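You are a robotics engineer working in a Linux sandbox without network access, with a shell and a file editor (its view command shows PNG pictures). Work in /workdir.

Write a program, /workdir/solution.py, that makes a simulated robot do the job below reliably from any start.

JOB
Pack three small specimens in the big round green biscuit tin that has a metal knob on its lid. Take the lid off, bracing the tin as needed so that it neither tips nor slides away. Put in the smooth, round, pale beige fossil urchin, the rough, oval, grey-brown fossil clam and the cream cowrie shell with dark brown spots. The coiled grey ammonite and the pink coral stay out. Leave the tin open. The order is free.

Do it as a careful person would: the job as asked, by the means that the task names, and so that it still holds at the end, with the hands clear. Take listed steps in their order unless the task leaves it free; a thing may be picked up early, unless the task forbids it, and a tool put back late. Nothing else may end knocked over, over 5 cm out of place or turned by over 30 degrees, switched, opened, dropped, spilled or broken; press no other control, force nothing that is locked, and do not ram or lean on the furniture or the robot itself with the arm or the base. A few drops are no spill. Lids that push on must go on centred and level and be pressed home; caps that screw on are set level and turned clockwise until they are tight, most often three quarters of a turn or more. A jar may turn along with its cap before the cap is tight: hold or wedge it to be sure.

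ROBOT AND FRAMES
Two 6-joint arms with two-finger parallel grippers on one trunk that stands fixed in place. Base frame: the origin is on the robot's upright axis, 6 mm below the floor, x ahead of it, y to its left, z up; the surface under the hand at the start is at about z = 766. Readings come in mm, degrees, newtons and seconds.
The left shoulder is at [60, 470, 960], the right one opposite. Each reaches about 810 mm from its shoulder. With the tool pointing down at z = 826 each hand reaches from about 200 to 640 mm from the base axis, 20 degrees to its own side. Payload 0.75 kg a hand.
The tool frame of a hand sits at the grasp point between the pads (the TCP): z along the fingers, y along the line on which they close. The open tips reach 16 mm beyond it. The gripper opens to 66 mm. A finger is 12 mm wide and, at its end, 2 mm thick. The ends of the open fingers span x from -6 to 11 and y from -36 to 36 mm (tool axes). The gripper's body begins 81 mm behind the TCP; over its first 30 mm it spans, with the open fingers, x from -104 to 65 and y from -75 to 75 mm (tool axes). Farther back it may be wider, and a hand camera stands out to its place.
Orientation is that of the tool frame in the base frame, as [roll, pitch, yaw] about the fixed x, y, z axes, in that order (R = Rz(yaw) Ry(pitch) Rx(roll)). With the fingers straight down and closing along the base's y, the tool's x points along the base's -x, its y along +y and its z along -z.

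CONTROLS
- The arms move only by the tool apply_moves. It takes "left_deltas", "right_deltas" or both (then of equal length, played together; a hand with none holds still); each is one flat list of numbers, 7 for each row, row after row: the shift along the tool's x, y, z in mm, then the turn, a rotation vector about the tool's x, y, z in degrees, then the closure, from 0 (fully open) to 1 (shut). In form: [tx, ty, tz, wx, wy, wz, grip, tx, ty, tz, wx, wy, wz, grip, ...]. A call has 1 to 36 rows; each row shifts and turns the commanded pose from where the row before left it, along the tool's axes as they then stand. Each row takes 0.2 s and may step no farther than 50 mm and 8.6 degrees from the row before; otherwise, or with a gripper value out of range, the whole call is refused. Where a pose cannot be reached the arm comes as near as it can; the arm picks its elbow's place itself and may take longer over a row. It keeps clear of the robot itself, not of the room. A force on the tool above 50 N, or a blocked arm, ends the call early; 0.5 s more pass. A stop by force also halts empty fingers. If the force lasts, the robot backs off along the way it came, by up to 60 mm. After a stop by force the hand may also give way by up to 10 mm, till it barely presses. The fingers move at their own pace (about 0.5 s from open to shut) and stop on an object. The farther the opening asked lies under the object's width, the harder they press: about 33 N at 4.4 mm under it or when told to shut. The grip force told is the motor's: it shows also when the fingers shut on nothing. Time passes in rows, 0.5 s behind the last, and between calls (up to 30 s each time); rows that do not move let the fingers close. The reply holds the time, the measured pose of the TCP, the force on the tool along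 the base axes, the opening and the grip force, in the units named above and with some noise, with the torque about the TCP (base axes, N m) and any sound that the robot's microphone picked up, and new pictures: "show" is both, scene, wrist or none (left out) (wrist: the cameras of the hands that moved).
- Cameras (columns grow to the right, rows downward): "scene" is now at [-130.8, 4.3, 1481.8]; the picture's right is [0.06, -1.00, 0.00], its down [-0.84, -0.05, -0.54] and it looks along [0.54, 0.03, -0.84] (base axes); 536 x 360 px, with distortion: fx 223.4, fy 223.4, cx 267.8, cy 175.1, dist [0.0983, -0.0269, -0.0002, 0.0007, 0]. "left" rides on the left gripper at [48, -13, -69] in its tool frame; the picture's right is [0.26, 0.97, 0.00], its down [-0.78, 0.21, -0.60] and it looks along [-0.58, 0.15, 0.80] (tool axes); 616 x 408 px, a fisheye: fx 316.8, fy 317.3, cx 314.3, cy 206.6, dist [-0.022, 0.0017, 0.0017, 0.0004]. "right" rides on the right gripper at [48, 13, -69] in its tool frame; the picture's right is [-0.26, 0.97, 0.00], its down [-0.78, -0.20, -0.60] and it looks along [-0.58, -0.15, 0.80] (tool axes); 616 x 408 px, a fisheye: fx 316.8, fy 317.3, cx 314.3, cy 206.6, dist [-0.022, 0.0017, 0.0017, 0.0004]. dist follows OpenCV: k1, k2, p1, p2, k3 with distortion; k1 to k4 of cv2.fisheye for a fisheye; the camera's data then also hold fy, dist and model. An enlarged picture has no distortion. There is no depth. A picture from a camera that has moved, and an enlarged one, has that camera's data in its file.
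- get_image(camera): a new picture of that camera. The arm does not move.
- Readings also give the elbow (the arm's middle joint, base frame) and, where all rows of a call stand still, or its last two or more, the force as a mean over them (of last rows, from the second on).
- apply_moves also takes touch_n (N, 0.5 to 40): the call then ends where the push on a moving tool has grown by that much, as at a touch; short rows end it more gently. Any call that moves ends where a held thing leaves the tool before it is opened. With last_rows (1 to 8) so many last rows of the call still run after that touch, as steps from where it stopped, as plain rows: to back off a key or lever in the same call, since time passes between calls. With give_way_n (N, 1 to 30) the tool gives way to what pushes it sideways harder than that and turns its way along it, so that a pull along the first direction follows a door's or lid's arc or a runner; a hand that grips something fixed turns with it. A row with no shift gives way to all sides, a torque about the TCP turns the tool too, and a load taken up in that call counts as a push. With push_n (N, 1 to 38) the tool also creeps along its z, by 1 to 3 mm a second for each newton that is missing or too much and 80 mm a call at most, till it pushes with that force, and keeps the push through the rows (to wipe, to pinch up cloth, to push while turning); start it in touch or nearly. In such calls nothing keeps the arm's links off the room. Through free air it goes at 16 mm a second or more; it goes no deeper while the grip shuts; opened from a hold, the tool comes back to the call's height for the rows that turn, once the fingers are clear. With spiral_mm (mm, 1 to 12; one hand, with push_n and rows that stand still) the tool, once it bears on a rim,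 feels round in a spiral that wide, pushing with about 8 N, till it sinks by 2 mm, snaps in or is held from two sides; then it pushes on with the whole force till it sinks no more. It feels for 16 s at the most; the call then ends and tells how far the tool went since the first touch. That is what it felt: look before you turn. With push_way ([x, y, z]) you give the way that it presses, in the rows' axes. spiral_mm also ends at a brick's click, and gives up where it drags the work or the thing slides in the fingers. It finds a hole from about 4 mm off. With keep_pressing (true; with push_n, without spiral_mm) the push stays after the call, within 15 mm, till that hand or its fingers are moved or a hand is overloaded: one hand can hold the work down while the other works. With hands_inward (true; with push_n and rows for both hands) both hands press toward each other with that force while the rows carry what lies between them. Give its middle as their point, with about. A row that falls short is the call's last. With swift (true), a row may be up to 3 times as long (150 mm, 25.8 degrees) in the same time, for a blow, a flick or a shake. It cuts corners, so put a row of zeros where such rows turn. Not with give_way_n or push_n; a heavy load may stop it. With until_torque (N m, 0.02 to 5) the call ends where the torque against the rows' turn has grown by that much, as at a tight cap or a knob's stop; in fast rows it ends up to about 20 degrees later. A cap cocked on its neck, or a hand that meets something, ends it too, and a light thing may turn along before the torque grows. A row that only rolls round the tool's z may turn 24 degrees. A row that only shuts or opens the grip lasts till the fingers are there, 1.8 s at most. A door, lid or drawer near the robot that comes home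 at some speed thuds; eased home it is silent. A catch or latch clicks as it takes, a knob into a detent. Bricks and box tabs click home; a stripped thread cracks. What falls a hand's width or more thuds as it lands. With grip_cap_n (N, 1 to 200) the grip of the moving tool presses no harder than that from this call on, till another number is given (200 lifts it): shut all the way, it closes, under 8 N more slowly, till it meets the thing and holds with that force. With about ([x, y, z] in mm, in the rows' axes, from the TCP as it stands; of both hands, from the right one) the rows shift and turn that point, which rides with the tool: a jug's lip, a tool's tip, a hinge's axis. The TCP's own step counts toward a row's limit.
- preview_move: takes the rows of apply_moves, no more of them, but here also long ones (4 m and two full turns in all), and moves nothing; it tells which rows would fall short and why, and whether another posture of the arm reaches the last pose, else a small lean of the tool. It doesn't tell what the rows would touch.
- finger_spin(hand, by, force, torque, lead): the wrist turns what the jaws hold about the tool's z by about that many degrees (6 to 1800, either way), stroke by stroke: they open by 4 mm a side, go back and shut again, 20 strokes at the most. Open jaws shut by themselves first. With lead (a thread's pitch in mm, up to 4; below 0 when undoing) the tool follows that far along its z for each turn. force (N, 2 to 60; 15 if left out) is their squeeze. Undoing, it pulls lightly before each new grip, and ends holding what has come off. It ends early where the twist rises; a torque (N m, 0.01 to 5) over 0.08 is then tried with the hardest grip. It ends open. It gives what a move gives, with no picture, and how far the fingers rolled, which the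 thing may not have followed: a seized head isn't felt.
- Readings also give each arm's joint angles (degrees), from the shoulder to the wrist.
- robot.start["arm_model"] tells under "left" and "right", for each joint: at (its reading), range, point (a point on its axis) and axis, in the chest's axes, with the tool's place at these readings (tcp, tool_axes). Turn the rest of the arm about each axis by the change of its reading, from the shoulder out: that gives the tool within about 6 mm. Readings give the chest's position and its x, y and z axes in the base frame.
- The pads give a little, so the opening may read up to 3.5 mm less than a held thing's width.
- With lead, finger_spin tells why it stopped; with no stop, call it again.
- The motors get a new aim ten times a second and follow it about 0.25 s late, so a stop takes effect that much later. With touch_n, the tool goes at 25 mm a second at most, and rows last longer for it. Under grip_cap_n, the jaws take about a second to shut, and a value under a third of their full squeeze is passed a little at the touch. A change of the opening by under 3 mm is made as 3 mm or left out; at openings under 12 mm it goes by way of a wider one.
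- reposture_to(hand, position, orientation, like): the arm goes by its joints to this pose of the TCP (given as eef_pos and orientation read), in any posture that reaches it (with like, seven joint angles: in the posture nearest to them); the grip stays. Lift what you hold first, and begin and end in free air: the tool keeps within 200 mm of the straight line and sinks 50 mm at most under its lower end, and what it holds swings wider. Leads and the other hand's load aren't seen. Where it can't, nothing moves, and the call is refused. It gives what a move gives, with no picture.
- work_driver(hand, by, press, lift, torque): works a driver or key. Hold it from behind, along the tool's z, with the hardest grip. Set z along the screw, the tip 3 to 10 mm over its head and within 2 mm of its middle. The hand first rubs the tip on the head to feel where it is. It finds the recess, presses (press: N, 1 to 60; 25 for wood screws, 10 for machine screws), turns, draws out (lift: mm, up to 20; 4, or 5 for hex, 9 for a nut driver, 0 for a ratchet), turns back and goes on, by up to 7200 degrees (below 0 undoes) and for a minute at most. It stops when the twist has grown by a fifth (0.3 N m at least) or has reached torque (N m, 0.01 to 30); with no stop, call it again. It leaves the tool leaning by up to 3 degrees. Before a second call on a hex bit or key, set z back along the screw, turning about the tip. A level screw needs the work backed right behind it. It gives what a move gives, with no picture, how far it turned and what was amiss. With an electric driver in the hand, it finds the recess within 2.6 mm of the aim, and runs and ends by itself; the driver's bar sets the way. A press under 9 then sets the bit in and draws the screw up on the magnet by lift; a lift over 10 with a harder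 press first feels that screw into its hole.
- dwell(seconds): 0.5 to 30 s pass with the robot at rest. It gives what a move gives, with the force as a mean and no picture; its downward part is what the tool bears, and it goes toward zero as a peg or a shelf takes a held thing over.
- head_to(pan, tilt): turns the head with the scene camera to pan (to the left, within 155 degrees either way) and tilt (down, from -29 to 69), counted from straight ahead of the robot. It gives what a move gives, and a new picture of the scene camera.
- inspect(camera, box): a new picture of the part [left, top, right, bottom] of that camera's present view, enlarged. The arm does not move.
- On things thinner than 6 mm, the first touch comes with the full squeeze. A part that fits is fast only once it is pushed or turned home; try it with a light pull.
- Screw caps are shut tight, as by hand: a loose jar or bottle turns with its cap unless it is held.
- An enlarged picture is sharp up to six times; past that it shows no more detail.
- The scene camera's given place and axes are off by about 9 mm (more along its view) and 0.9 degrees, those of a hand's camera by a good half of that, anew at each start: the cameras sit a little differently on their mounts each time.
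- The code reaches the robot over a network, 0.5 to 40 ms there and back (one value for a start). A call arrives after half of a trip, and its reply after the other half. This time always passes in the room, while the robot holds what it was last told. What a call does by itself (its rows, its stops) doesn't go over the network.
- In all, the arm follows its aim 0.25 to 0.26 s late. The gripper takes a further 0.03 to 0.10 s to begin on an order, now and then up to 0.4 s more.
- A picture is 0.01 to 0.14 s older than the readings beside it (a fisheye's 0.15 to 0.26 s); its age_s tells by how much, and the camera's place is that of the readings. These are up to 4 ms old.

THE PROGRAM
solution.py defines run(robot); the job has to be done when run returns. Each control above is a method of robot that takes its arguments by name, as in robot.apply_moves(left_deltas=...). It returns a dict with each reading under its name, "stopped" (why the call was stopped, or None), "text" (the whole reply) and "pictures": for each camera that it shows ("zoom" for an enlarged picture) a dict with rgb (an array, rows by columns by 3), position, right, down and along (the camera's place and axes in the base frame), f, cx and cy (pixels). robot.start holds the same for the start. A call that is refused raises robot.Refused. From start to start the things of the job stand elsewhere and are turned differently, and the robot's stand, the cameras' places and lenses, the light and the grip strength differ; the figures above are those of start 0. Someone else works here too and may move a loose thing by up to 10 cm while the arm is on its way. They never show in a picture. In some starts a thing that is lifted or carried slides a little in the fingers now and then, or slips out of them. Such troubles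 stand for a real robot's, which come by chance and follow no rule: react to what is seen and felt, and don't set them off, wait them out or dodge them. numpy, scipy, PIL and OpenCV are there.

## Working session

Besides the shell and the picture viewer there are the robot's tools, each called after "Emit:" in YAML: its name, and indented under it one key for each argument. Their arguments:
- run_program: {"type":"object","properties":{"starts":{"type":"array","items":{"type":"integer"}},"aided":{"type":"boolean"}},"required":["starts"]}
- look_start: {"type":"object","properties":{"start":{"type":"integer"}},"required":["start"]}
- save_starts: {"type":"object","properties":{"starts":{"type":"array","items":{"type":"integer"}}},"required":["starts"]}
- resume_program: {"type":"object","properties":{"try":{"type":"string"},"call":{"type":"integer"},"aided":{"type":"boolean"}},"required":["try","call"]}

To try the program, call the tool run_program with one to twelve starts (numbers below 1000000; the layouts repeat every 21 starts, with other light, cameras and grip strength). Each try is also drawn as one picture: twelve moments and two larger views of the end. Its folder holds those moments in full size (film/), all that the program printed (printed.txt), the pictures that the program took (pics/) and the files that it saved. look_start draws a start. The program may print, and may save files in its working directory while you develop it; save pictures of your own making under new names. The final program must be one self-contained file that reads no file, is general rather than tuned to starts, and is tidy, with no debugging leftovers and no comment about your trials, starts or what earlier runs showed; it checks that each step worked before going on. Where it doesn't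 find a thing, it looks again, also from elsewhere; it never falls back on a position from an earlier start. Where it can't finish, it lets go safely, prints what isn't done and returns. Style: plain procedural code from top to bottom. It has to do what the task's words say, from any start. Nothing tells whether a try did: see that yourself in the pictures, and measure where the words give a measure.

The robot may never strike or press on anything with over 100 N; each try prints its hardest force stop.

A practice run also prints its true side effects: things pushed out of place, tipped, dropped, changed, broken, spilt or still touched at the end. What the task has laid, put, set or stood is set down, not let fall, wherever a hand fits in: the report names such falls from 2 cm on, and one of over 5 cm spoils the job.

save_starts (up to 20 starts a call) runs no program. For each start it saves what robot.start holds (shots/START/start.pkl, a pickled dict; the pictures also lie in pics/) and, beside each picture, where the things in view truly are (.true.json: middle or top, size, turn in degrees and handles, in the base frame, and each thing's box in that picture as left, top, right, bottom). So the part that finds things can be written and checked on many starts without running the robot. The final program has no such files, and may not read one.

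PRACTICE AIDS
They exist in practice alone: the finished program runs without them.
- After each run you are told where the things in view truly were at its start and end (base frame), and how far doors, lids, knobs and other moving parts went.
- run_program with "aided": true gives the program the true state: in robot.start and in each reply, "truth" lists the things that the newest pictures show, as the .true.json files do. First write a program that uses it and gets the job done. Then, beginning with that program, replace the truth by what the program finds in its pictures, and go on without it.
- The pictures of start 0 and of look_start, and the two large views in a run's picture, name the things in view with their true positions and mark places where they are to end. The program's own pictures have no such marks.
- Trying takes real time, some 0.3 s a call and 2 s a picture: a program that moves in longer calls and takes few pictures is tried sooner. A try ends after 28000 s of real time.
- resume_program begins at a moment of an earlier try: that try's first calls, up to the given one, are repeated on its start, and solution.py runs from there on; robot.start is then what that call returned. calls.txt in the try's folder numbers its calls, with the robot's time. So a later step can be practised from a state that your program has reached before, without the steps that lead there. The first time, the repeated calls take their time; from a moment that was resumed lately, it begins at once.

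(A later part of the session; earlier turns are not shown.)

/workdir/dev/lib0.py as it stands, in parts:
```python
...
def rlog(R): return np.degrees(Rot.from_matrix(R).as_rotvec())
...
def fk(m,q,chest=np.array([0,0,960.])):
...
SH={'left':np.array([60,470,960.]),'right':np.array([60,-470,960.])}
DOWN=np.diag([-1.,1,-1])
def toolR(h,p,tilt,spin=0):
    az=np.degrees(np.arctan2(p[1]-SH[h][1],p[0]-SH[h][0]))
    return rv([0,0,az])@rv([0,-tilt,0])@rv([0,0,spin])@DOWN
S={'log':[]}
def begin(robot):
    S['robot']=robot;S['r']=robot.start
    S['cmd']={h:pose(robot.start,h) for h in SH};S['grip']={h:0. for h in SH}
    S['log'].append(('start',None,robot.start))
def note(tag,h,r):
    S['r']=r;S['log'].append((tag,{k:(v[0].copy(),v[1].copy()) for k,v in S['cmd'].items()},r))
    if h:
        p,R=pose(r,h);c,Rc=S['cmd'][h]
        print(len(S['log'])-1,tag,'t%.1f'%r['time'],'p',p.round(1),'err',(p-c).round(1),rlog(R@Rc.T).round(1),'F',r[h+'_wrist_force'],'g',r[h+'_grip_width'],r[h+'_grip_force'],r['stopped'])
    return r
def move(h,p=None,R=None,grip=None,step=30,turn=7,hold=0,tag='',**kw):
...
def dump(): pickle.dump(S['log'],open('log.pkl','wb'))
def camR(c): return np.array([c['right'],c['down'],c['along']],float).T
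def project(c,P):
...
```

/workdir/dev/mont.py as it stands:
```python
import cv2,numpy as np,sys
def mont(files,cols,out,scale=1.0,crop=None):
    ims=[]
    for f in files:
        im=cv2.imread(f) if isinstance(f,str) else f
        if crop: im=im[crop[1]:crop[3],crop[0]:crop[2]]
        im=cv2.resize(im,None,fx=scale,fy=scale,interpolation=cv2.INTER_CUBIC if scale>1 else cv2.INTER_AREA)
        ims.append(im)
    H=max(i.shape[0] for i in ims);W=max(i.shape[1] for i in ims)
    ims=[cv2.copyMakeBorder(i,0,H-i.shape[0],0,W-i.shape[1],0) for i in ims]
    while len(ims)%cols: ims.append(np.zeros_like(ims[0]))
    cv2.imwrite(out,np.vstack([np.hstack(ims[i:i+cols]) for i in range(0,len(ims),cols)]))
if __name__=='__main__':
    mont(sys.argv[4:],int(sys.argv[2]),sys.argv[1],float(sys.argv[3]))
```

Emit:
run_program:
  starts: [0]
  aided: true

```text
start 0: the program ran to its end; ended at 30 s after 23 calls; force stops 0; side effects: none; picture: runs/004_start0/film.png
truly, at the start (base frame, mm): round tin middle [519.0, 80.0, 808.0], turned -86.0 degrees; fossil urchin middle [315.0, 35.0, 781.0], turned 70.0 degrees; fossil clam middle [305.0, 154.0, 777.0], turned 62.0 degrees; cowrie shell middle [287.0, 233.0, 779.0], turned 28.0 degrees; lid middle [519.0, 80.0, 854.0], turned -86.0 degrees
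truly, at the end (base frame, mm): round tin middle [519.0, 80.0, 808.0], turned -86.0 degrees; fossil urchin middle [315.0, 35.0, 781.0], turned 70.0 degrees; fossil clam middle [305.0, 154.0, 777.0], turned 62.0 degrees; cowrie shell middle [287.0, 233.0, 779.0], turned 28.0 degrees; lid middle [519.0, 80.0, 854.0], turned -86.0 degrees; right table drawer middle [465.0, 206.0, 676.0], slid to 0.0 (shut 0.0, open 290.0); pink coral middle [627.0, -96.0, 792.0], turned -56.0 degrees; specimen dish middle [626.0, -94.0, 781.0], turned -86.0 degrees; ink pad middle [638.0, 323.0, 772.0], turned -77.0 degrees; fossil brush middle [761.0, -9.0, 783.0], turned -24.0 degrees; ink pad lid middle [710.0, 339.0, 793.0], turned to 153.8 degrees (shut 0.0, open 172.0); specimen scale middle [800.0, 153.0, 775.0], turned -93.0 degrees; sponge middle [784.0, -138.0, 782.0]; worn sponge middle [883.0, 12.0, 777.0]; ammonite label card middle [715.0, 458.0, 766.0], turned -97.0 degrees
truly, parts that move: right table drawer slides from 0 (shut) to 290 (open) mm: 0 at the start, 0 to 0 on the way, 0 at the end; specimen scale tare button slides from 0 (shut) to 2 (open) mm: -0 at the start, -0 to -0 on the way, -0 at the end; ink pad lid turns from 0 (shut) to 172 (open) degrees: 153.8 at the start, 153.8 to 153.8 on the way, 153.8 at the end
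1197.9]
chest position: [0.0, -0.2, 960.1]
chest axes: [[1.0, 0.0, 0.0], [0.0, 1.0, 0.0], [0.0, 0.0, 1.0]]
head pan, tilt: [12.0, 48.0]
2 park t3.5 p [ 301.8 -294.9 1097.1] err [ 1.8  5.1 -2.9] [0.2 0.6 0.1] F [9.0, 7.8, 5.2] g 66.0 0.0 None
3 spin t4.6 p [ 327.7  203.7 1103.1] err [-2.3  3.7  3.1] [ 0.3  0.1 -0.1] F [-9.5, 10.8, -8.3] g 66.0 0.0 None
5 spin t7.7 p [ 328.6  201.6 1102. ] err [-1.4  1.6  2. ] [ 0.  -0.1  0.7] F [-5.7, 5.1, -3.6] g 66.0 0.1 None
7 spin t10.9 p [ 329.1  201.2 1101.5] err [-0.9  1.2  1.5] [0.1 0.  0.5] F [-1.1, 0.2, 1.2] g 66.0 0.0 None
time: 10.9
left_eef_pos: [329.1, 201.2, 1101.5]
left_orientation: [-179.9, 0.0, 0.5]
left_wrist_force: [-1.1, 0.2, 1.2]
left_wrist_torque: [0.33, 0.2, 0.06]
left_grip_width: 66.0
left_grip_force: 0.0
left_joint angles: [45.0, 4.7, 0.0, 76.2, -0.1, 99.0, -134.6]
left_elbow: [118.9, 411.0, 1254.0]
right_eef_pos: [302.0, -296.2, 1096.8]
right_orientation: [-179.4, -0.9, -180.0]
right_wrist_force: [8.9, 8.0, 6.4]
right_wrist_torque: [0.11, -0.17, -0.04]
right_grip_width: 66.0
right_grip_force: 0.0
right_joint angles: [35.6, -10.6, 0.0, 94.7, 0.1, 97.0, 35.6]
right_elbow: [63.0, -468.1, 1266.1]
left joints allow a turn about the tool's z of: [40.0, -310.0]
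chest position: [0.0, -0.2, 960.1]
chest axes: [[1.0, 0.0, 0.0], [0.0, 1.0, 0.0], [0.0, 0.0, 1.0]]
head pan, tilt: [12.0, 48.0]
9 side t13.8 p [ 385.8  198.7 1026.5] err [-14.2  -1.3  26.5] [18.3 -7.3 -6.6] F [1.4, -2.9, 6.4] g 66.0 0.0 None
11 side t17.0 p [ 385.5  199.7 1024.8] err [-14.5  -0.3  24.8] [18.2 -7.1 -6.5] F [2.9, -1.2, 2.3] g 66.0 0.1 None
13 away t20.5 p [ 331.7  431.8 1143.7] err [  1.7 -18.2  93.7] [17.1 -6.6 -6.7] F [-10.6, 5.7, -10.8] g 66.0 0.0 None
17 app t23.9 p [ 426.7  121.4 1052.7] err [-27.9 -13.3   5.4] [18.5 -6.3 -6.3] F [-11.7, 14.3, -5.8] g 66.0 0.0 None
18 app t25.4 p [458.2 113.8 984.1] err [-22.2   1.    9.3] [17.8 -6.7 -6.8] F [2.6, -2.6, 5.5] g 66.0 0.2 None
19 app t26.7 p [480.1 111.2 938.6] err [-16.4  12.    9.2] [17.8 -6.7 -6.9] F [1.1, -1.7, 6.6] g 66.0 0.1 None
20 app t28.0 p [490.7 112.4 908.1] err [-15.4  21.5   5.8] [18.3 -6.3 -6.9] F [-10.7, 8.8, 2.0] g 66.0 0.1 None
21 still t28.8 p [490.7 112.4 908.1] err [-15.4  21.5   5.8] [18.3 -6.3 -6.9] F [-10.1, 9.4, 1.8] g 66.0 0.0 None
22 still t29.5 p [490.7 112.4 908.1] err [-15.4  21.5   5.8] [18.3 -6.3 -6.9] F [-9.8, 8.8, 1.6] g 66.0 0.0 None
23 still t30.2 p [490.7 112.4 908.1] err [-15.4  21.5   5.8] [18.3 -6.3 -6.9] F [-10.0, 8.4, 2.5] g 66.0 0.0 None
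```

```bash
cd /workdir; ls runs/004_start0 runs/004_start0/pics | head -70 | tr '\n' ' '; python3 - <<'E'
import sys;sys.path.insert(0,'/workdir/dev')
from lib0 import *
from mont import *
L=pickle.load(open('runs/004_start0/log.pkl','rb'))
print([l for l in L[9][2]['text'].split('\n') if not l.startswith('right')]);print(L[9][2].keys())
ims=[]
for i,(t,c,r) in enumerate(L):
    if t=='zoom': ims.append(r['pictures']['zoom']['rgb'][...,::-1]); z=r
print({k:(v if k!='rgb' else v.shape) for k,v in z['pictures']['zoom'].items()}, z.keys(), z['text'])
mont(ims[:8],3,'pics/m1.png',640/ims[0].shape[1])
mont([r['pictures']['left']['rgb'][...,::-1] for t,c,r in L if t=='app'],2,'pics/m2.png')
E
```

```text
runs/004_start0: calls.txt film film.png log.pkl pics printed.txt solution.py  runs/004_start0/pics: 000_left.json 000_left.png 000_right.json 000_right.png 000_scene.json 000_scene.png 001_scene.json 001_scene.png 003_left.json 003_left.png 004_zoom.json 004_zoom.png 005_left.json 005_left.png 007_zoom.json 007_zoom.png 008_left.json 008_left.png 009_zoom.json 009_zoom.png 010_left.json 010_left.png 012_zoom.json 012_zoom.png 013_left.json 013_left.png 014_zoom.json 014_zoom.png 017_zoom.json 017_zoom.png 018_zoom.json 018_zoom.png 019_zoom.json 019_zoom.png 020_left.json 020_left.png 021_left.json 021_left.png 022_left.json 022_left.png 024_left.json 024_left.png ['time: 13.8', 'left_eef_pos: [385.8, 198.7, 1026.5]', 'left_orientation: [112.0, 31.6, 6.3]', 'left_wrist_force: [1.4, -2.9, 6.4]', 'left_wrist_torque: [0.3, -0.15, 0.25]', 'left_grip_width: 66.0', 'left_grip_force: 0.0', 'left_joint angles: [13.5, 7.8, 0.0, 114.1, 77.8, 73.8, -175.4]', 'left_elbow: [156.9, 447.1, 1249.2]', 'left hand out of reach, approached as far as the arm can: row 12 (row 12: joint 6 at its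 end (1 is at the shoulder); short by 10.0 mm and 7.0 degrees)', "left joints allow a turn about the tool's z of: [0.0, -350.0]", 'chest position: [0.0, -0.2, 960.1]', 'chest axes: [[1.0, 0.0, 0.0], [0.0, 1.0, 0.0], [0.0, 0.0, 1.0]]', 'head pan, tilt: [12.0, 48.0]']
dict_keys(['stopped', 'text', 'time', 'left_eef_pos', 'left_orientation', 'left_wrist_force', 'left_wrist_torque', 'left_grip_width', 'left_grip_force', 'left_joint angles', 'left_elbow', 'left hand out of reach, approached as far as the arm can', 'right_eef_pos', 'right_orientation', 'right_wrist_force', 'right_wrist_torque', 'right_grip_width', 'right_grip_force', 'right_joint angles', 'right_elbow', "left joints allow a turn about the tool's z of", 'chest position', 'chest axes', 'head pan, tilt', 'truth', 'pictures'])
{'position': array([-121.6,   18.2, 1495.3]), 'right': array([ 0.2084, -0.978 ,  0.    ]), 'down': array([-0.727 , -0.1549, -0.6689]), 'along': array([ 0.6542,  0.1394, -0.7434]), 'f': 1335.9, 'cx': 337.7, 'cy': -58.0, 'age_s': 0.029, 'rgb': (357, 536, 3)} dict_keys(['stopped', 'text', '5.98 times; it has an f, cx and cy of its own', 'truth', 'pictures']) 5.98 times; it has an f, cx and cy of its own
```

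View /workdir/pics/m1.png

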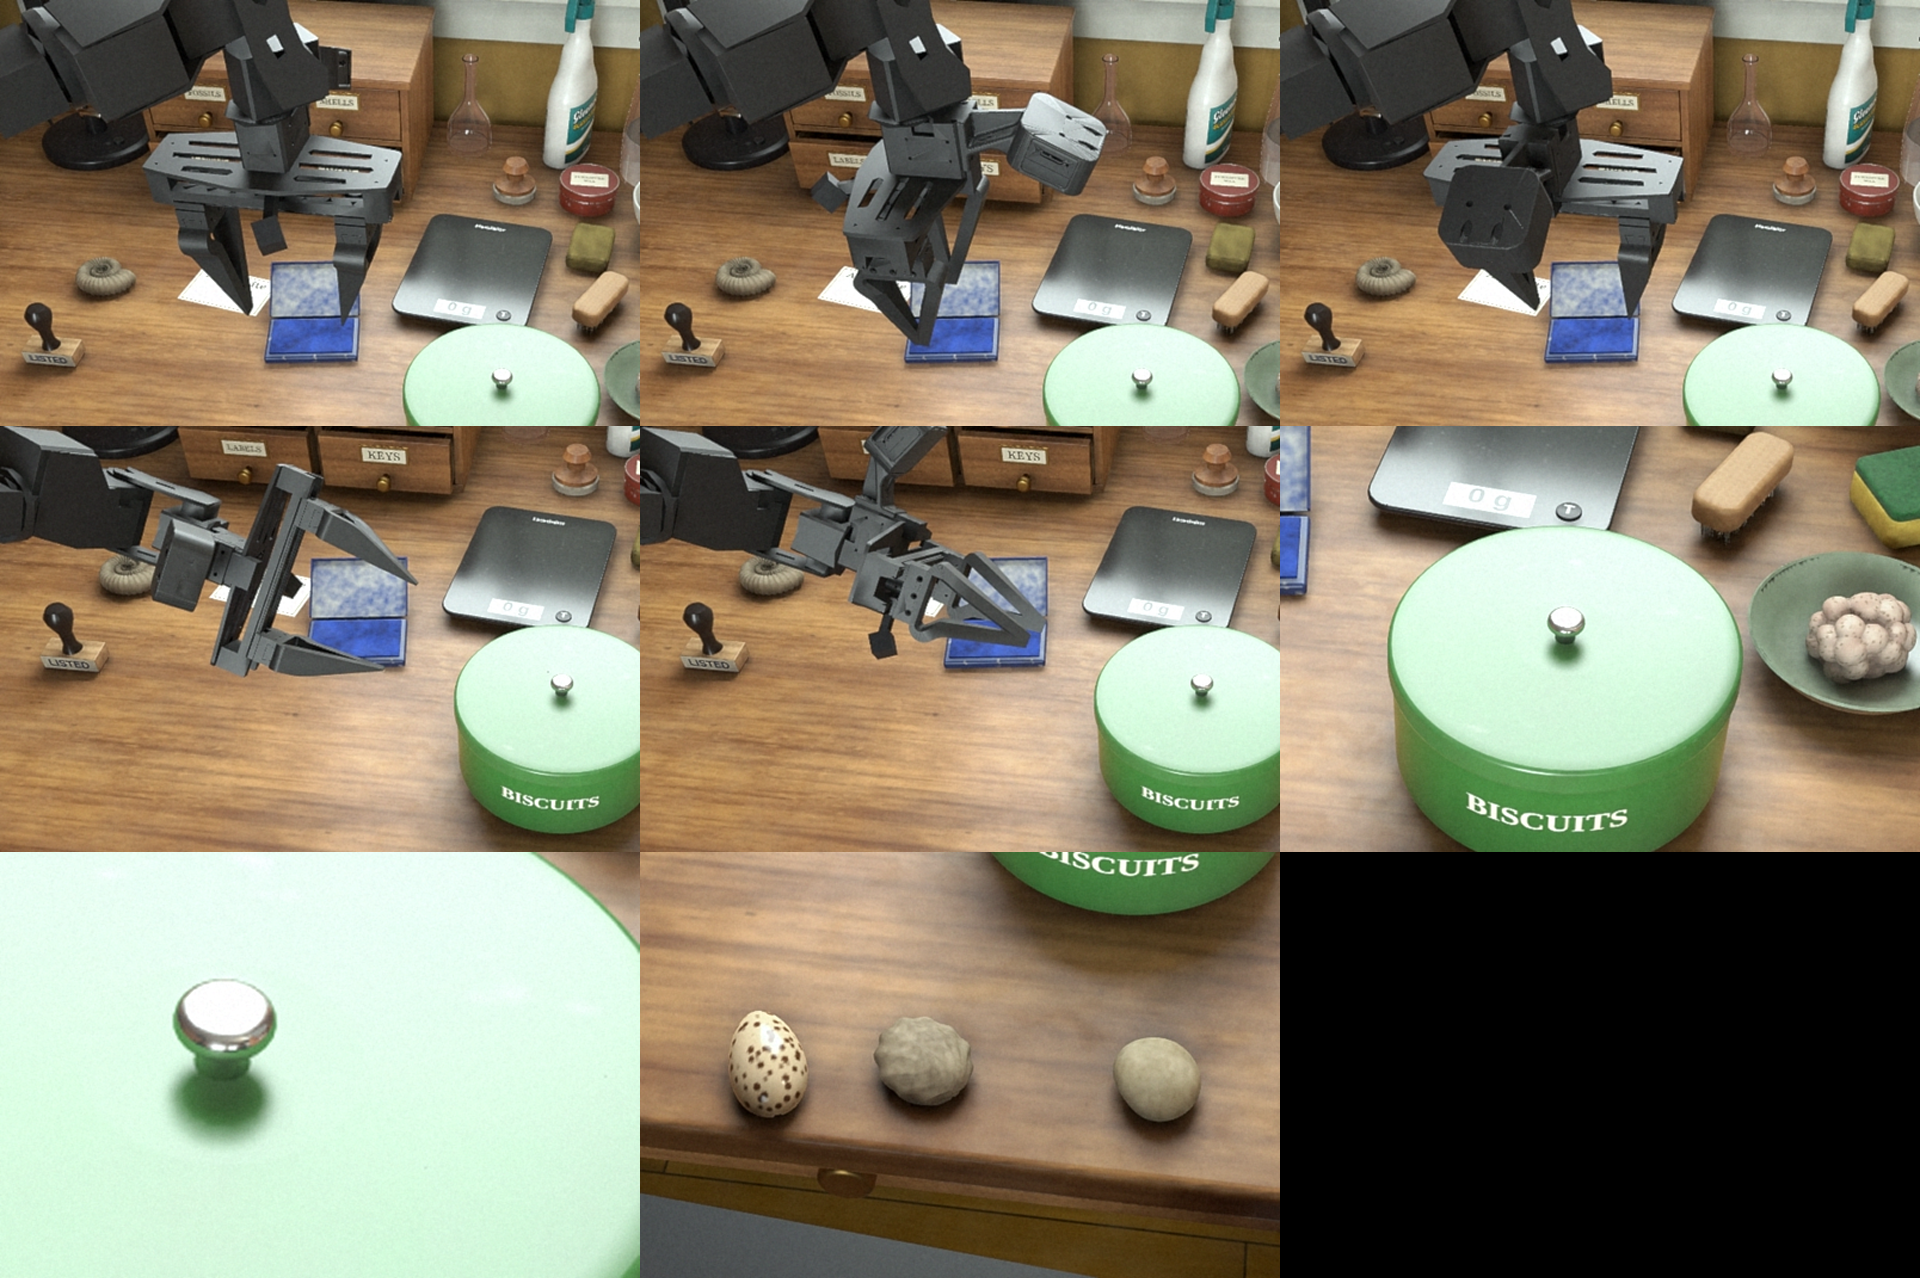

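View /workdir/pics/m2.png

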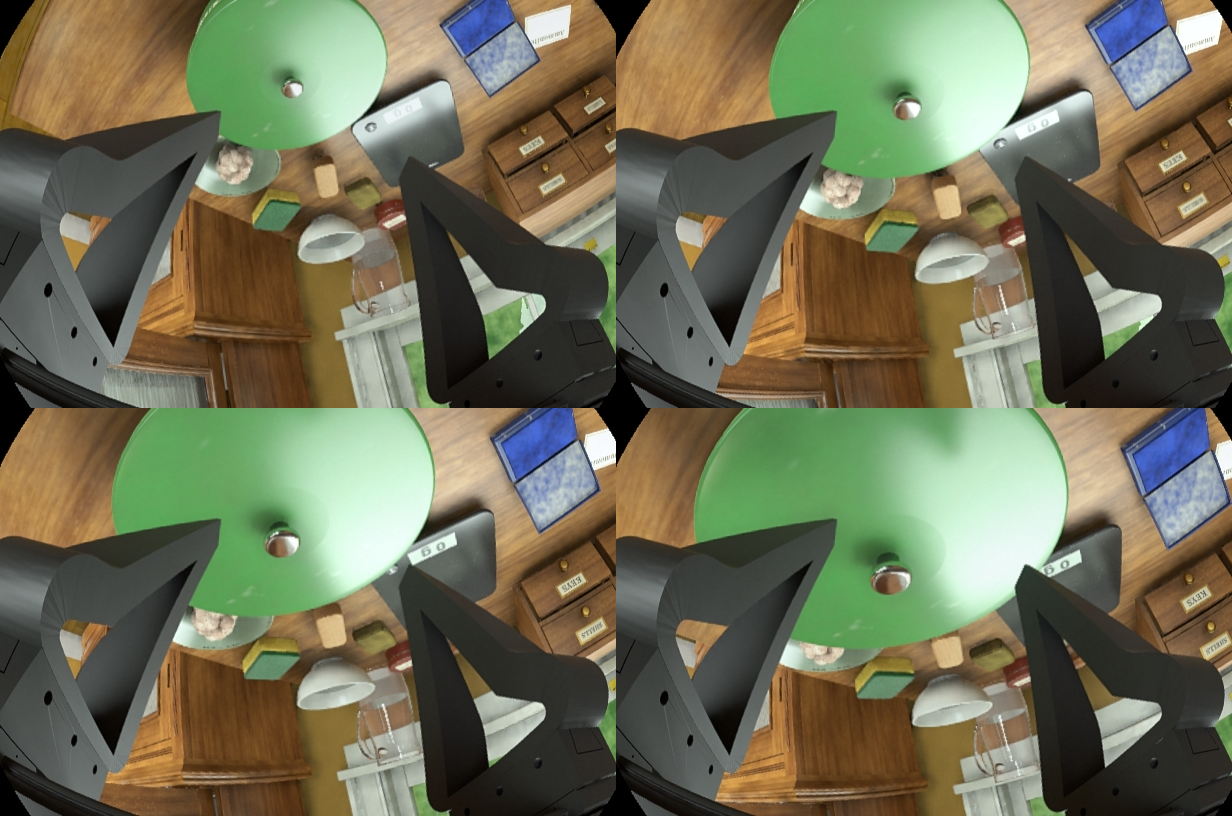

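```bash
cd /workdir; cat >> dev/lib0.py <<'E'
def rays(c,uv):
    u=(np.atleast_2d(uv)-[c['cx'],c['cy']])/[c['f'],c.get('fy',c['f'])]
    m=c.get('model');d=c.get('dist');r=np.hypot(u[:,0],u[:,1])+1e-9
    if m=='fisheye':
        t=r.copy()
        for _ in range(6): t=r/(1+d[0]*t**2+d[1]*t**4+d[2]*t**6+d[3]*t**8)
        X=np.c_[u*(np.sin(t)/r)[:,None],np.cos(t)]
    else:
        t=r.copy()
        if d is not None:
            for _ in range(12): t=r/(1+d[0]*t**2+d[1]*t**4)
        X=np.c_[u*(t/r)[:,None],np.ones(len(u))];X/=np.linalg.norm(X,axis=1)[:,None]
    return X@camR(c).T
def zoom_at(P,half,tag='zoom'):
    c=S['scene'];u=project(c,P)[0]
    b=[u[0]-half*1.49,u[1]-half,u[0]+half*1.49,u[1]+half]
    return note(tag,None,S['robot'].inspect(camera='scene',box=[int(round(x)) for x in b]))
E
cat > dev/e2.py <<'E'
def run(robot):
    np.set_printoptions(suppress=True)
    begin(robot)
    T={t['name']:t for t in robot.start['truth']}
    k=np.array(T['round tin']['centre'])+[0,0,58]
    zt=T['round tin']['foot_top_z'][0]
    hs=[h for h in SH if np.linalg.norm((k-SH[h])[:2])<740]
    for h in hs:
        p=SH[h]+[250,0,140];move(h,p,DOWN,tag='park')
    r=note('head',None,robot.head_to(pan=float(np.degrees(np.arctan2(k[1],k[0]+210))),tilt=50));S['scene']=r['pictures']['scene']
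    zoom_at(k-[50,-50,100],75);zoom_at(k-[0,0,40],36)
    N=['fossil urchin','fossil clam','cowrie shell']
    for n in N: zoom_at(T[n]['centre'],25)
    rng=np.random.default_rng(1)
    for h in hs:
        for P,zz in [(k,0)]+[(np.array(T[n]['centre']),1) for n in N]:
            D=np.linalg.norm((P-SH[h])[:2])
            if D>(640 if zz else 740): continue
            tilt=np.degrees(np.arcsin(np.clip((D-570)/200,0,.9)))
            R=toolR(h,P,tilt)
            for up,sp in ((200,-40),(200,40),(200,0),(120,0),(60,0),(120,0),(200,0)):
                if zz and up==60 and np.linalg.norm((P-k)[:2])<200: continue
                p=P+[0,0,up];R=toolR(h,P,tilt,sp)
                w=p-200*R[:,2]-SH[h];m=np.sqrt(585**2-w[2]**2);n=np.linalg.norm(w[:2])
                if n>m: p[:2]-=w[:2]*(1-m/n)
                move(h,p,R,tag=h,show='wrist',hold=2)
        move(h,SH[h]+[250,0,140],DOWN,tag='park')
    dump()
E
cat dev/lib0.py dev/e2.py > solution.py
```

```text
(no output)
```

Emit:
run_program:
  starts: [0,3,20]
  aided: true

```text
start 0: the program ran to its end; ended at 90 s after 52 calls; force stops 1, the hardest at 60 N; side effects: none; picture: runs/005_start0/film.png
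truly, at the start (base frame, mm): round tin middle [519.0, 80.0, 808.0], turned -86.0 degrees; fossil urchin middle [315.0, 35.0, 781.0], turned 70.0 degrees; fossil clam middle [305.0, 154.0, 777.0], turned 62.0 degrees; cowrie shell middle [287.0, 233.0, 779.0], turned 28.0 degrees; lid middle [519.0, 80.0, 854.0], turned -86.0 degrees
truly, at the end (base frame, mm): round tin middle [519.0, 80.0, 808.0], turned -86.0 degrees; fossil urchin middle [315.0, 35.0, 781.0], turned 70.0 degrees; fossil clam middle [305.0, 154.0, 777.0], turned 62.0 degrees; cowrie shell middle [287.0, 233.0, 779.0], turned 28.0 degrees; door bolt middle [398.0, -460.0, 1039.0], slid to 0.1 (shut 0.0, open 18.0); rubber stamp middle [554.0, 613.0, 805.0], turned -86.0 degrees
truly, parts that move: specimen scale tare button slides from 0 (shut) to 2 (open) mm: -0 at the start, -0 to -0 on the way, -0 at the end; right table drawer slides from 0 (shut) to 290 (open) mm: 0 at the start, 0 to 0 on the way, 0 at the end; ink pad lid turns from 0 (shut) to 172 (open) degrees: 153.8 at the start, 153.8 to 153.8 on the way, 153.8 at the end; door bolt slides from 0 (shut) to 18 (open) mm: 0.1 at the start, 0.1 to 0.1 on the way, 0.1 at the end
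err [ 1.3 -0.3  4.1] [-0.4 -0.7  0.1] F [0.9, -2.5, 6.6] g 66.0 0.0 None
34 left t58.9 p [289.8 232.4 844.2] err [ 2.8 -0.6  5.2] [-0.4 -0.6  0.1] F [2.2, -2.4, 7.7] g 66.0 0.0 None
35 left t60.2 p [284.7 237.7 890. ] err [-2.3  4.7 -9. ] [1.2 0.9 0.1] F [-0.6, -0.8, -9.6] g 66.0 0.1 None
36 left t61.7 p [286.6 233.8 970. ] err [-0.4  0.8 -9. ] [1.3 0.8 0.2] F [0.8, 1.0, -9.5] g 66.0 0.0 None
37 park t64.0 p [ 308.   468.2 1095.2] err [-2.  -1.8 -4.8] [-0.5  0.5  0. ] F [-4.6, -1.0, -8.5] g 66.0 0.0 None
38 right t65.2 p [ 309.8 -434.7 1089.9] err [-185.1 -485.9   23.9] [-29.7  35.6 -10.2] F [-1.1, 1.7, -2.3] g 66.0 0.1 stopped in row 4 (right hand): the force on the tool passed its limit at 60 N (the readings are from after the stop); the commanded pose is now the measured one
39 right t68.5 p [ 308.9 -437.2 1088.3] err [-186.  -488.4   22.3] [-29.7  36.4 -11.3] F [-0.1, 0.4, -2.5] g 66.0 0.0 None
40 right t70.7 p [ 309.  -435.9 1088.4] err [-185.9 -487.1   22.4] [-30.1  35.7  -9.7] F [2.9, 0.8, 0.8] g 66.0 0.0 None
41 right t72.2 p [ 279.9 -454.8 1011.7] err [-234.  -528.7   25.7] [-29.6  36.1 -10.6] F [10.6, 1.6, 5.2] g 66.0 0.1 None
42 right t73.7 p [ 246.3 -475.8  965.3] err [-272.7 -555.8   39.3] [-29.4  35.9 -10.5] F [10.1, 1.2, 3.2] g 66.0 0.0 None
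43 right t75.2 p [ 276.8 -456.6 1013.4] err [-237.1 -530.5   27.4] [-29.6  35.2 -10.7] F [-8.2, -2.4, -6.4] g 66.0 0.1 None
44 right t76.7 p [ 307.7 -439.  1092.1] err [-187.2 -490.2   26.1] [-29.9  35.6 -10.3] F [-13.4, -1.5, -11.0] g 66.0 0.0 None
45 right t78.3 p [ 189.  -438.6 1125. ] err [-115.1 -452.1  144. ] [-16.4  21.5  -0.5] F [9.1, 2.5, 5.9] g 66.0 0.0 None
46 right t81.6 p [ 187.6 -439.8 1123.5] err [-116.5 -453.3  142.5] [-16.8  21.8  -1.1] F [4.8, 2.1, 3.1] g 66.0 0.1 None
47 right t83.7 p [ 187.5 -438.9 1123.4] err [-116.6 -452.4  142.4] [-16.7  21.9  -0.3] F [7.3, 3.7, 5.4] g 66.0 0.1 None
48 right t85.2 p [ 166.4 -440.3 1043.8] err [-148.6 -475.3  142.8] [-16.7  21.9  -0.6] F [8.6, 2.8, 4.8] g 66.0 0.0 None
49 right t86.5 p [ 145.  -458.4  991.5] err [-170.  -493.4  150.5] [-16.7  21.8  -0.6] F [6.9, 5.5, 3.7] g 66.0 0.0 None
50 right t87.9 p [ 165.6 -445.2 1044.2] err [-149.4 -480.2  143.2] [-16.5  21.3  -0.5] F [-5.4, -4.9, -7.2] g 66.0 0.0 None
51 right t89.4 p [ 185.4 -440.3 1123. ] err [-118.7 -453.8  142. ] [-16.4  21.4  -0.5] F [-7.3, -2.1, -8.7] g 66.0 0.1 None
52 park t90.2 p [ 188.  -451.4 1127.6] err [-122.    18.6   27.6] [-3.2 28.2 59.8] F [-6.1, -0.5, -7.3] g 66.0 0.1 None

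start 3: the program ran to its end; ended at 112 s after 58 calls; force stops 0; side effects: left door was changed; left door is still touched; picture: runs/005_start3/film.png
truly, at the start (base frame, mm): round tin middle [543.0, 84.0, 812.0], turned -86.0 degrees; fossil urchin middle [373.0, -69.0, 786.0], turned 169.0 degrees; fossil clam middle [317.0, 67.0, 782.0], turned 133.0 degrees; cowrie shell middle [392.0, 189.0, 783.0], turned -11.0 degrees; lid middle [543.0, 84.0, 858.0], turned -86.0 degrees; door bolt middle [426.0, -404.0, 1042.0], slid to 0.0 (shut 0.0, open 18.0); pink coral middle [650.0, -92.0, 796.0], turned -56.0 degrees; specimen dish middle [649.0, -90.0, 785.0], turned -86.0 degrees
truly, at the end (base frame, mm): round tin middle [543.0, 84.0, 812.0], turned -86.0 degrees; fossil urchin middle [373.0, -69.0, 786.0], turned 169.0 degrees; fossil clam middle [317.0, 67.0, 782.0], turned 133.0 degrees; cowrie shell middle [392.0, 189.0, 783.0], turned -11.0 degrees; door bolt middle [419.0, -526.0, 1042.0], slid to 0.1 (shut 0.0, open 18.0); rubber stamp middle [579.0, 617.0, 809.0], turned -86.0 degrees
truly, parts that move: door bolt slides from 0 (shut) to 18 (open) mm: 0 at the start, 0 to 0.1 on the way, 0.1 at the end; specimen scale tare button slides from 0 (shut) to 2 (open) mm: -0 at the start, -0 to -0 on the way, -0 at the end; right table drawer slides from 0 (shut) to 290 (open) mm: 0 at the start, 0 to 0 on the way, 0 at the end; ink pad lid turns from 0 (shut) to 172 (open) degrees: 172 at the start, 172 to 172 on the way, 172 at the end
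 g 66.0 0.1 None
37 right t68.9 p [ 523.    59.4 1072.4] err [-0.8 -2.6  2.4] [ 0.1  0.3 -0.1] F [-20.8, -25.4, -8.5] g 66.0 0.0 None
38 right t72.2 p [ 523.    60.3 1074.9] err [-0.8 -1.7  4.9] [ 0.4  0.2 -0.3] F [-22.4, -26.2, -10.2] g 66.0 0.0 None
39 right t74.3 p [ 523.    61.  1074.1] err [-0.8 -1.   4.1] [0.2 0.1 0. ] F [1.9, 1.8, 4.2] g 66.0 0.1 None
40 right t75.9 p [539.4  81.3 995. ] err [-1.8 -0.6  5. ] [ 0.4  0.2 -0.1] F [-11.2, -14.0, 1.5] g 66.0 0.0 None
41 right t77.4 p [542.7  85.4 940.7] err [-0.3  1.4 10.7] [ 0.8 -0.2 -0.2] F [6.3, 5.0, 6.2] g 66.0 0.1 None
42 right t78.9 p [540.1  82.  959. ] err [ -1.1   0.1 -31. ] [-1.8  2.  -0.2] F [-2.6, -3.2, -9.0] g 66.0 0.1 None
43 right t80.5 p [ 525.2   64.2 1042.9] err [  1.4   2.2 -27.1] [-1.5  1.8 -0.3] F [-3.2, -3.7, -10.2] g 66.0 0.1 None
44 right t83.4 p [373.6 -66.4 975.1] err [  0.6   2.6 -10.9] [-0.7  0.7  0.5] F [14.4, 20.2, 1.3] g 66.0 0.0 None
45 right t86.7 p [372.5 -67.8 973.8] err [ -0.5   1.2 -12.2] [-0.7  1.  -0.1] F [7.6, 9.8, -1.9] g 66.0 0.1 None
46 right t88.8 p [372.6 -67.7 973.8] err [ -0.4   1.3 -12.2] [-0.8  1.   0.4] F [5.4, 6.6, -2.8] g 66.0 0.1 None
47 right t90.4 p [372.  -68.  912.4] err [-1.   1.   6.4] [ 1.  -0.4  0.3] F [5.8, 5.6, 6.7] g 66.0 0.0 None
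48 right t91.7 p [374.3 -65.2 854.5] err [1.3 3.8 8.5] [ 1.2 -0.6  0.3] F [2.6, 5.1, 6.9] g 66.0 0.1 None
49 right t93.0 p [370.5 -69.8 887.4] err [ -2.5  -0.8 -18.6] [-1.2  1.3  0.3] F [-2.1, -2.8, -9.0] g 66.0 0.1 None
50 right t94.5 p [372.2 -68.3 967.8] err [ -0.8   0.7 -18.2] [-1.2  1.3  0.3] F [-2.4, -2.0, -9.4] g 66.0 0.0 None
51 right t96.5 p [305.3  40.1 985.2] err [ 0.4 -1.6  3.2] [ 0.3 -0.2  0.1] F [-11.0, -23.7, -6.2] g 66.0 0.0 None
52 right t99.8 p [304.9  42.1 986.1] err [0.  0.4 4.1] [ 0.5 -0.3 -0.2] F [-2.0, -2.2, 0.3] g 66.0 0.0 None
53 right t101.9 p [305.2  42.  984.5] err [0.3 0.3 2.5] [ 0.3 -0.4  0. ] F [6.5, 11.7, 6.3] g 66.0 0.1 None
54 right t103.5 p [315.7  64.9 908.4] err [-0.4 -0.2  6.4] [ 0.3 -0.4  0. ] F [-10.2, -21.9, -1.3] g 66.0 0.1 None
55 right t105.0 p [317.2  68.5 852.3] err [ 0.2  1.5 10.3] [ 0.8 -0.6  0. ] F [4.8, 6.8, 5.7] g 66.0 0.0 None
56 right t106.5 p [314.3  62.6 880.2] err [ -1.8  -2.5 -21.8] [-1.9  0.7 -0. ] F [-2.0, -5.3, -9.1] g 66.0 0.1 None
57 right t108.0 p [304.9  42.1 959.1] err [  0.    0.4 -22.9] [-2.   0.7 -0. ] F [-0.6, -1.9, -9.2] g 66.0 0.0 None
58 park t112.4 p [ 310.7 -469.6 1091.9] err [ 0.7  0.4 -8.1] [1.6 1.1 1.5] F [-0.2, 3.6, -9.3] g 66.0 0.0 None

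start 20: the program ran to its end; ended at 108 s after 55 calls; force stops 0; side effects: none; picture: runs/005_start20/film.png
truly, at the start (base frame, mm): round tin middle [476.0, -115.0, 806.0], turned -90.0 degrees; fossil urchin middle [322.0, -55.0, 779.0], turned -138.0 degrees; fossil clam middle [389.0, 33.0, 775.0], turned 87.0 degrees; cowrie shell middle [379.0, 135.0, 777.0], turned 145.0 degrees; lid middle [476.0, -115.0, 852.0], turned -90.0 degrees; pink coral middle [571.0, -297.0, 790.0], turned -60.0 degrees; specimen dish middle [570.0, -295.0, 779.0], turned -90.0 degrees; ink pad middle [612.0, 119.0, 770.0], turned -81.0 degrees
truly, at the end (base frame, mm): round tin middle [476.0, -115.0, 806.0], turned -90.0 degrees; fossil urchin middle [322.0, -55.0, 779.0], turned -138.0 degrees; fossil clam middle [389.0, 33.0, 775.0], turned 87.0 degrees; cowrie shell middle [379.0, 135.0, 777.0], turned 145.0 degrees; door bolt middle [327.0, -594.0, 1037.0], slid to 0.0 (shut 0.0, open 18.0); rubber stamp middle [548.0, 415.0, 803.0], turned -90.0 degrees; small moss ball middle [544.0, 700.0, 852.0], turned -90.0 degrees; pink coral middle [571.0, -297.0, 790.0], turned -60.0 degrees; grey pot middle [544.0, 700.0, 795.0], turned -90.0 degrees; specimen dish middle [570.0, -295.0, 779.0], turned -90.0 degrees
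truly, parts that move: specimen scale tare button slides from 0 (shut) to 2 (open) mm: -0 at the start, -0 to -0 on the way, -0 at the end; ink pad lid turns from 0 (shut) to 172 (open) degrees: 160.7 at the start, 160.7 to 160.7 on the way, 160.7 at the end; door bolt slides from 0 (shut) to 18 (open) mm: 0 at the start, 0 to 0 on the way, 0 at the end
5.9 0.1 None
34 left t61.7 p [378.2 135.4 962.8] err [ -0.8   0.4 -14.2] [1.  1.7 0.1] F [-1.0, 0.4, -9.6] g 65.9 0.0 None
35 park t64.8 p [ 312.9  472.4 1091.8] err [ 2.9  2.4 -8.2] [-0.9  1.5 -0.3] F [0.7, -0.7, -9.4] g 65.9 0.0 None
36 right t68.2 p [ 439.3 -145.2 1066.1] err [-0.9  0.4  2.1] [0.5 0.  0. ] F [-20.5, -17.9, -12.8] g 65.9 0.2 None
37 right t71.5 p [ 439.7 -145.7 1067.4] err [-0.5 -0.1  3.4] [ 0.2  0.1 -0.4] F [-6.9, -5.6, -2.7] g 65.9 0.1 None
38 right t73.7 p [ 439.7 -145.2 1065.2] err [-0.5  0.4  1.2] [0.3 0.1 0.3] F [-7.8, -7.5, -3.9] g 65.9 0.1 None
39 right t75.2 p [ 469.9 -119.6  985.6] err [-1.2 -0.4  1.6] [0.2 0.3 0.1] F [-20.5, -19.5, -7.4] g 65.9 0.1 None
40 right t76.8 p [ 477.1 -113.   931.1] err [1.1 2.  7.1] [ 0.7 -0.4  0.1] F [2.8, 2.5, 6.6] g 65.9 0.0 None
41 right t78.3 p [ 470.2 -119.2  970.9] err [ -0.9  -0.  -13.1] [-0.7  1.3  0.1] F [-7.4, -5.7, -9.4] g 65.9 0.1 None
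42 right t79.8 p [ 442.  -143.3 1045.6] err [  1.8   2.3 -18.4] [-1.1  1.7  0.2] F [2.3, 1.1, -7.3] g 65.9 0.1 None
43 right t82.0 p [324.8 -53.6 970.5] err [ 2.8  1.4 -8.5] [-0.7  0.2  0.2] F [11.1, 15.0, 4.6] g 65.9 0.1 None
44 right t85.3 p [322.  -55.2 967.9] err [  0.   -0.2 -11.1] [-1.3  0.5 -0.3] F [-3.4, -6.1, -6.8] g 65.9 0.0 None
45 right t87.5 p [322.  -55.2 967.9] err [  0.   -0.2 -11.1] [-1.3  0.5  0.3] F [-3.5, -4.1, -6.2] g 65.9 0.0 None
46 right t89.0 p [322.8 -53.6 905.4] err [0.8 1.4 6.4] [ 0.6 -0.7  0.3] F [0.7, 3.7, 6.7] g 65.9 0.1 None
47 right t90.2 p [322.8 -53.6 905.4] err [0.8 1.4 6.4] [ 0.6 -0.7  0.3] F [1.8, 2.4, 5.7] g 65.9 0.0 None
48 right t91.7 p [321.6 -55.9 962.5] err [ -0.4  -0.9 -16.5] [-1.8  0.8  0.1] F [0.1, -0.4, -7.8] g 65.9 0.0 None
49 right t93.9 p [374.8  12.  978.2] err [-0.5 -0.1  3.2] [ 0.  -0.3  0.2] F [-16.1, -26.6, -8.1] g 65.9 0.1 None
50 right t97.2 p [374.9  12.5 974.3] err [-0.4  0.4 -0.7] [-0.1  0.  -0.1] F [-13.0, -19.1, -6.9] g 65.9 0.0 None
51 right t99.3 p [374.8  12.9 975.7] err [-0.5  0.8  0.7] [-0.1 -0.2  0.4] F [-9.5, -14.5, -4.3] g 65.9 0.1 None
52 right t100.9 p [387.7  32.5 897.7] err [-1.2 -0.3  2.7] [-0.3 -0.   0.4] F [-16.0, -24.7, -2.4] g 65.9 0.1 None
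53 right t102.1 p [387.7  32.5 897.7] err [-1.2 -0.3  2.7] [-0.3 -0.   0.4] F [-16.4, -23.8, -1.5] g 65.9 0.1 None
54 right t103.6 p [375.6  14.1 950.1] err [  0.3   2.  -24.9] [-2.1  1.1  0.3] F [2.6, 4.0, -6.4] g 65.9 0.0 None
55 park t107.7 p [ 310.4 -470.2 1092.4] err [ 0.4 -0.2 -7.6] [ 0.8  1.3 -0. ] F [2.5, 0.5, -7.6] g 65.9 0.0 None
```

```bash
cd /workdir; cat >> dev/lib0.py <<'E'
def ikn(m,p,R,q0):
    def f(x):
        q=np.insert(x,2,0);P,RR,_,_=fk(m,q);return np.r_[P-p,3*rlog(RR@R.T)]
    return np.insert(least_squares(f,np.delete(q0,2)).x,2,0)
E
python3 - <<'E'
import sys;sys.path.insert(0,'/workdir/dev')
from lib0 import *
from mont import *
np.set_printoptions(suppress=True,precision=1,linewidth=150)
L=pickle.load(open('runs/005_start3/log.pkl','rb'))
M=L[0][2]['arm_model'];prev={}
for i,(t,c,r) in enumerate(L):
    if t in SH:
        q=np.array(r[t+'_joint angles']);qc=ikn(M[t],*c[t],q)
        if t in prev and (i<22 or 38<i<51): print(i,t,np.delete(q,2).round(0),'dq',np.delete(q-prev[t],2).round(0),'err',np.delete(q-qc,2))
        prev[t]=q
ims=[]
for i in (10,11,12,17,24,25,26,32,33):
    t,c,r=L[i];cam=r['pictures'][t];im=cam['rgb'][...,::-1].copy()
    for th in r['truth']:
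        if th['name'] in('lid','fossil urchin','fossil clam','cowrie shell'):
            u=project(cam,th.get('handles',[th['centre']])[0])[0];cv2.drawMarker(im,tuple(int(x) for x in u),(0,0,255),0,10,1)
            if 'box' in th: b=th['box'];cv2.rectangle(im,b[:2],b[2:],(255,0,255))
    ims.append(im)
mont(ims,3,'pics/m1.png',1,(0,0,616,300))
E
```

```text
10 left [38. 33. 40.  0. 93. 40.] dq [ 0.  0. -1.  0.  0. 80.] err [-0.1  0.3 -0.9  0.4  0.7  0. ]
11 left [38. 33. 41.  0. 93.  0.] dq [  0.   0.   0.  -0.  -0. -40.] err [-0.1  0.3 -0.7  0.2  0.6  0.2]
12 left [39. 41. 41.  0. 84.  0.] dq [ 0.  9.  0. -0. -8.  0.] err [ 0.1  0.  -0.3  0.1  0.8  0.2]
13 left [39. 48. 41.  0. 78.  0.] dq [ 0.  6.  0.  0. -6.  0.] err [ 0.1 -0.1 -0.1  0.1  0.8  0.2]
14 left [39. 44. 41.  0. 84.  0.] dq [-0. -4. -0.  0.  6.  0.] err [-0.   2.3 -0.3  0.1  0.1  0.2]
15 left [39. 35. 41.  0. 93.  0.] dq [ 0. -8. -0.  0.  9.  0.] err [-0.   2.8 -0.6  0.1  0.5  0.2]
16 left [ 60.  42.  41.   0.  82. -40.] dq [ 21.   7.   0.  -0. -10. -40.] err [-0.3 -0.  -0.4  0.   0.8  0. ]
17 left [60. 42. 41. -0. 82. 40.] dq [ 0.  0. -0. -0. -0. 80.] err [-0.   0.3 -0.7 -0.1  0.6  0.1]
18 left [60. 42. 40.  0. 82.  0.] dq [  0.   0.  -0.   0.   0. -40.] err [-0.1  0.4 -1.   0.   1.   0.3]
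19 left [60. 50. 40.  0. 74.  0.] dq [ 0.  8.  0.  0. -8. -0.] err [-0.1  0.  -0.8  0.   1.2  0.2]
20 left [60. 53. 46.  0. 65.  0.] dq [ 0.  3.  6.  0. -9. -0.] err [-0.1 -0.  -1.1 -0.   1.2  0.1]
21 left [60. 52. 40.  0. 74.  0.] dq [ 0. -0. -6.  0.  9.  0.] err [-0.1  2.3 -0.9  0.   0.9  0.2]
39 right [49. 41. 41.  0. 42.  0.] dq [ 0.  0. -0.  0.  0. 39.] err [-0.  -0.4  0.   0.2  0.3  0.1]
40 right [49. 49. 42.  0. 34.  0.] dq [ 0.  8.  0. -0. -8.  0.] err [ 0.1 -0.8  0.5  0.1  0.1  0.4]
41 right [49. 52. 47.  0. 25.  0.] dq [ 0.  3.  5. -0. -9.  0.] err [ 0.1 -0.6 -0.5 -0.   0.3  0.5]
42 right [49. 52. 42.  0. 34.  0.] dq [ 0. -0. -5.  0.  9.  0.] err [ 0.1  2.1  0.5 -0.   0.1  0.5]
43 right [49. 43. 42.  0. 42.  0.] dq [-0. -8.  0.  0.  8.  0.] err [-0.   1.9  0.6 -0.  -0.1  0.6]
44 right [52. 33. 57.  0. 90. 40.] dq [  3. -10.  16.   0.  49.  39.] err [ 0.1  1.5 -0.5  0.1 -0.1 -0.3]
45 right [ 52.  33.  58.   0.  90. -40.] dq [  0.  -0.   1.   0.  -0. -79.] err [ 0.1  1.3  0.3  0.3 -0.3  0.2]
46 right [52. 33. 58.  0. 90. -0.] dq [ 0.  0.  0.  0. -0. 39.] err [ 0.1  1.3  0.3  0.3 -0.4 -0.4]
47 right [52. 33. 70.  0. 76. -0.] dq [  0.  -0.  12.   0. -14.   0.] err [ 0.1 -1.1  0.6  0.3 -0.6 -0.4]
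48 right [52. 37. 74.  0. 68. -0.] dq [ 0.  4.  4.  0. -8.  0.] err [ 0.1 -0.7 -0.3  0.3 -0.2 -0.4]
49 right [52. 36. 70.  0. 76. -0.] dq [ 0. -1. -4.  0.  9.  0.] err [ 0.1  1.8  0.4  0.3 -0.5 -0.3]
50 right [52. 33. 58.  0. 90. -0.] dq [  0.  -2. -11.   0.  14.   0.] err [ 0.1  1.6  0.8  0.3 -0.7 -0.3]
```

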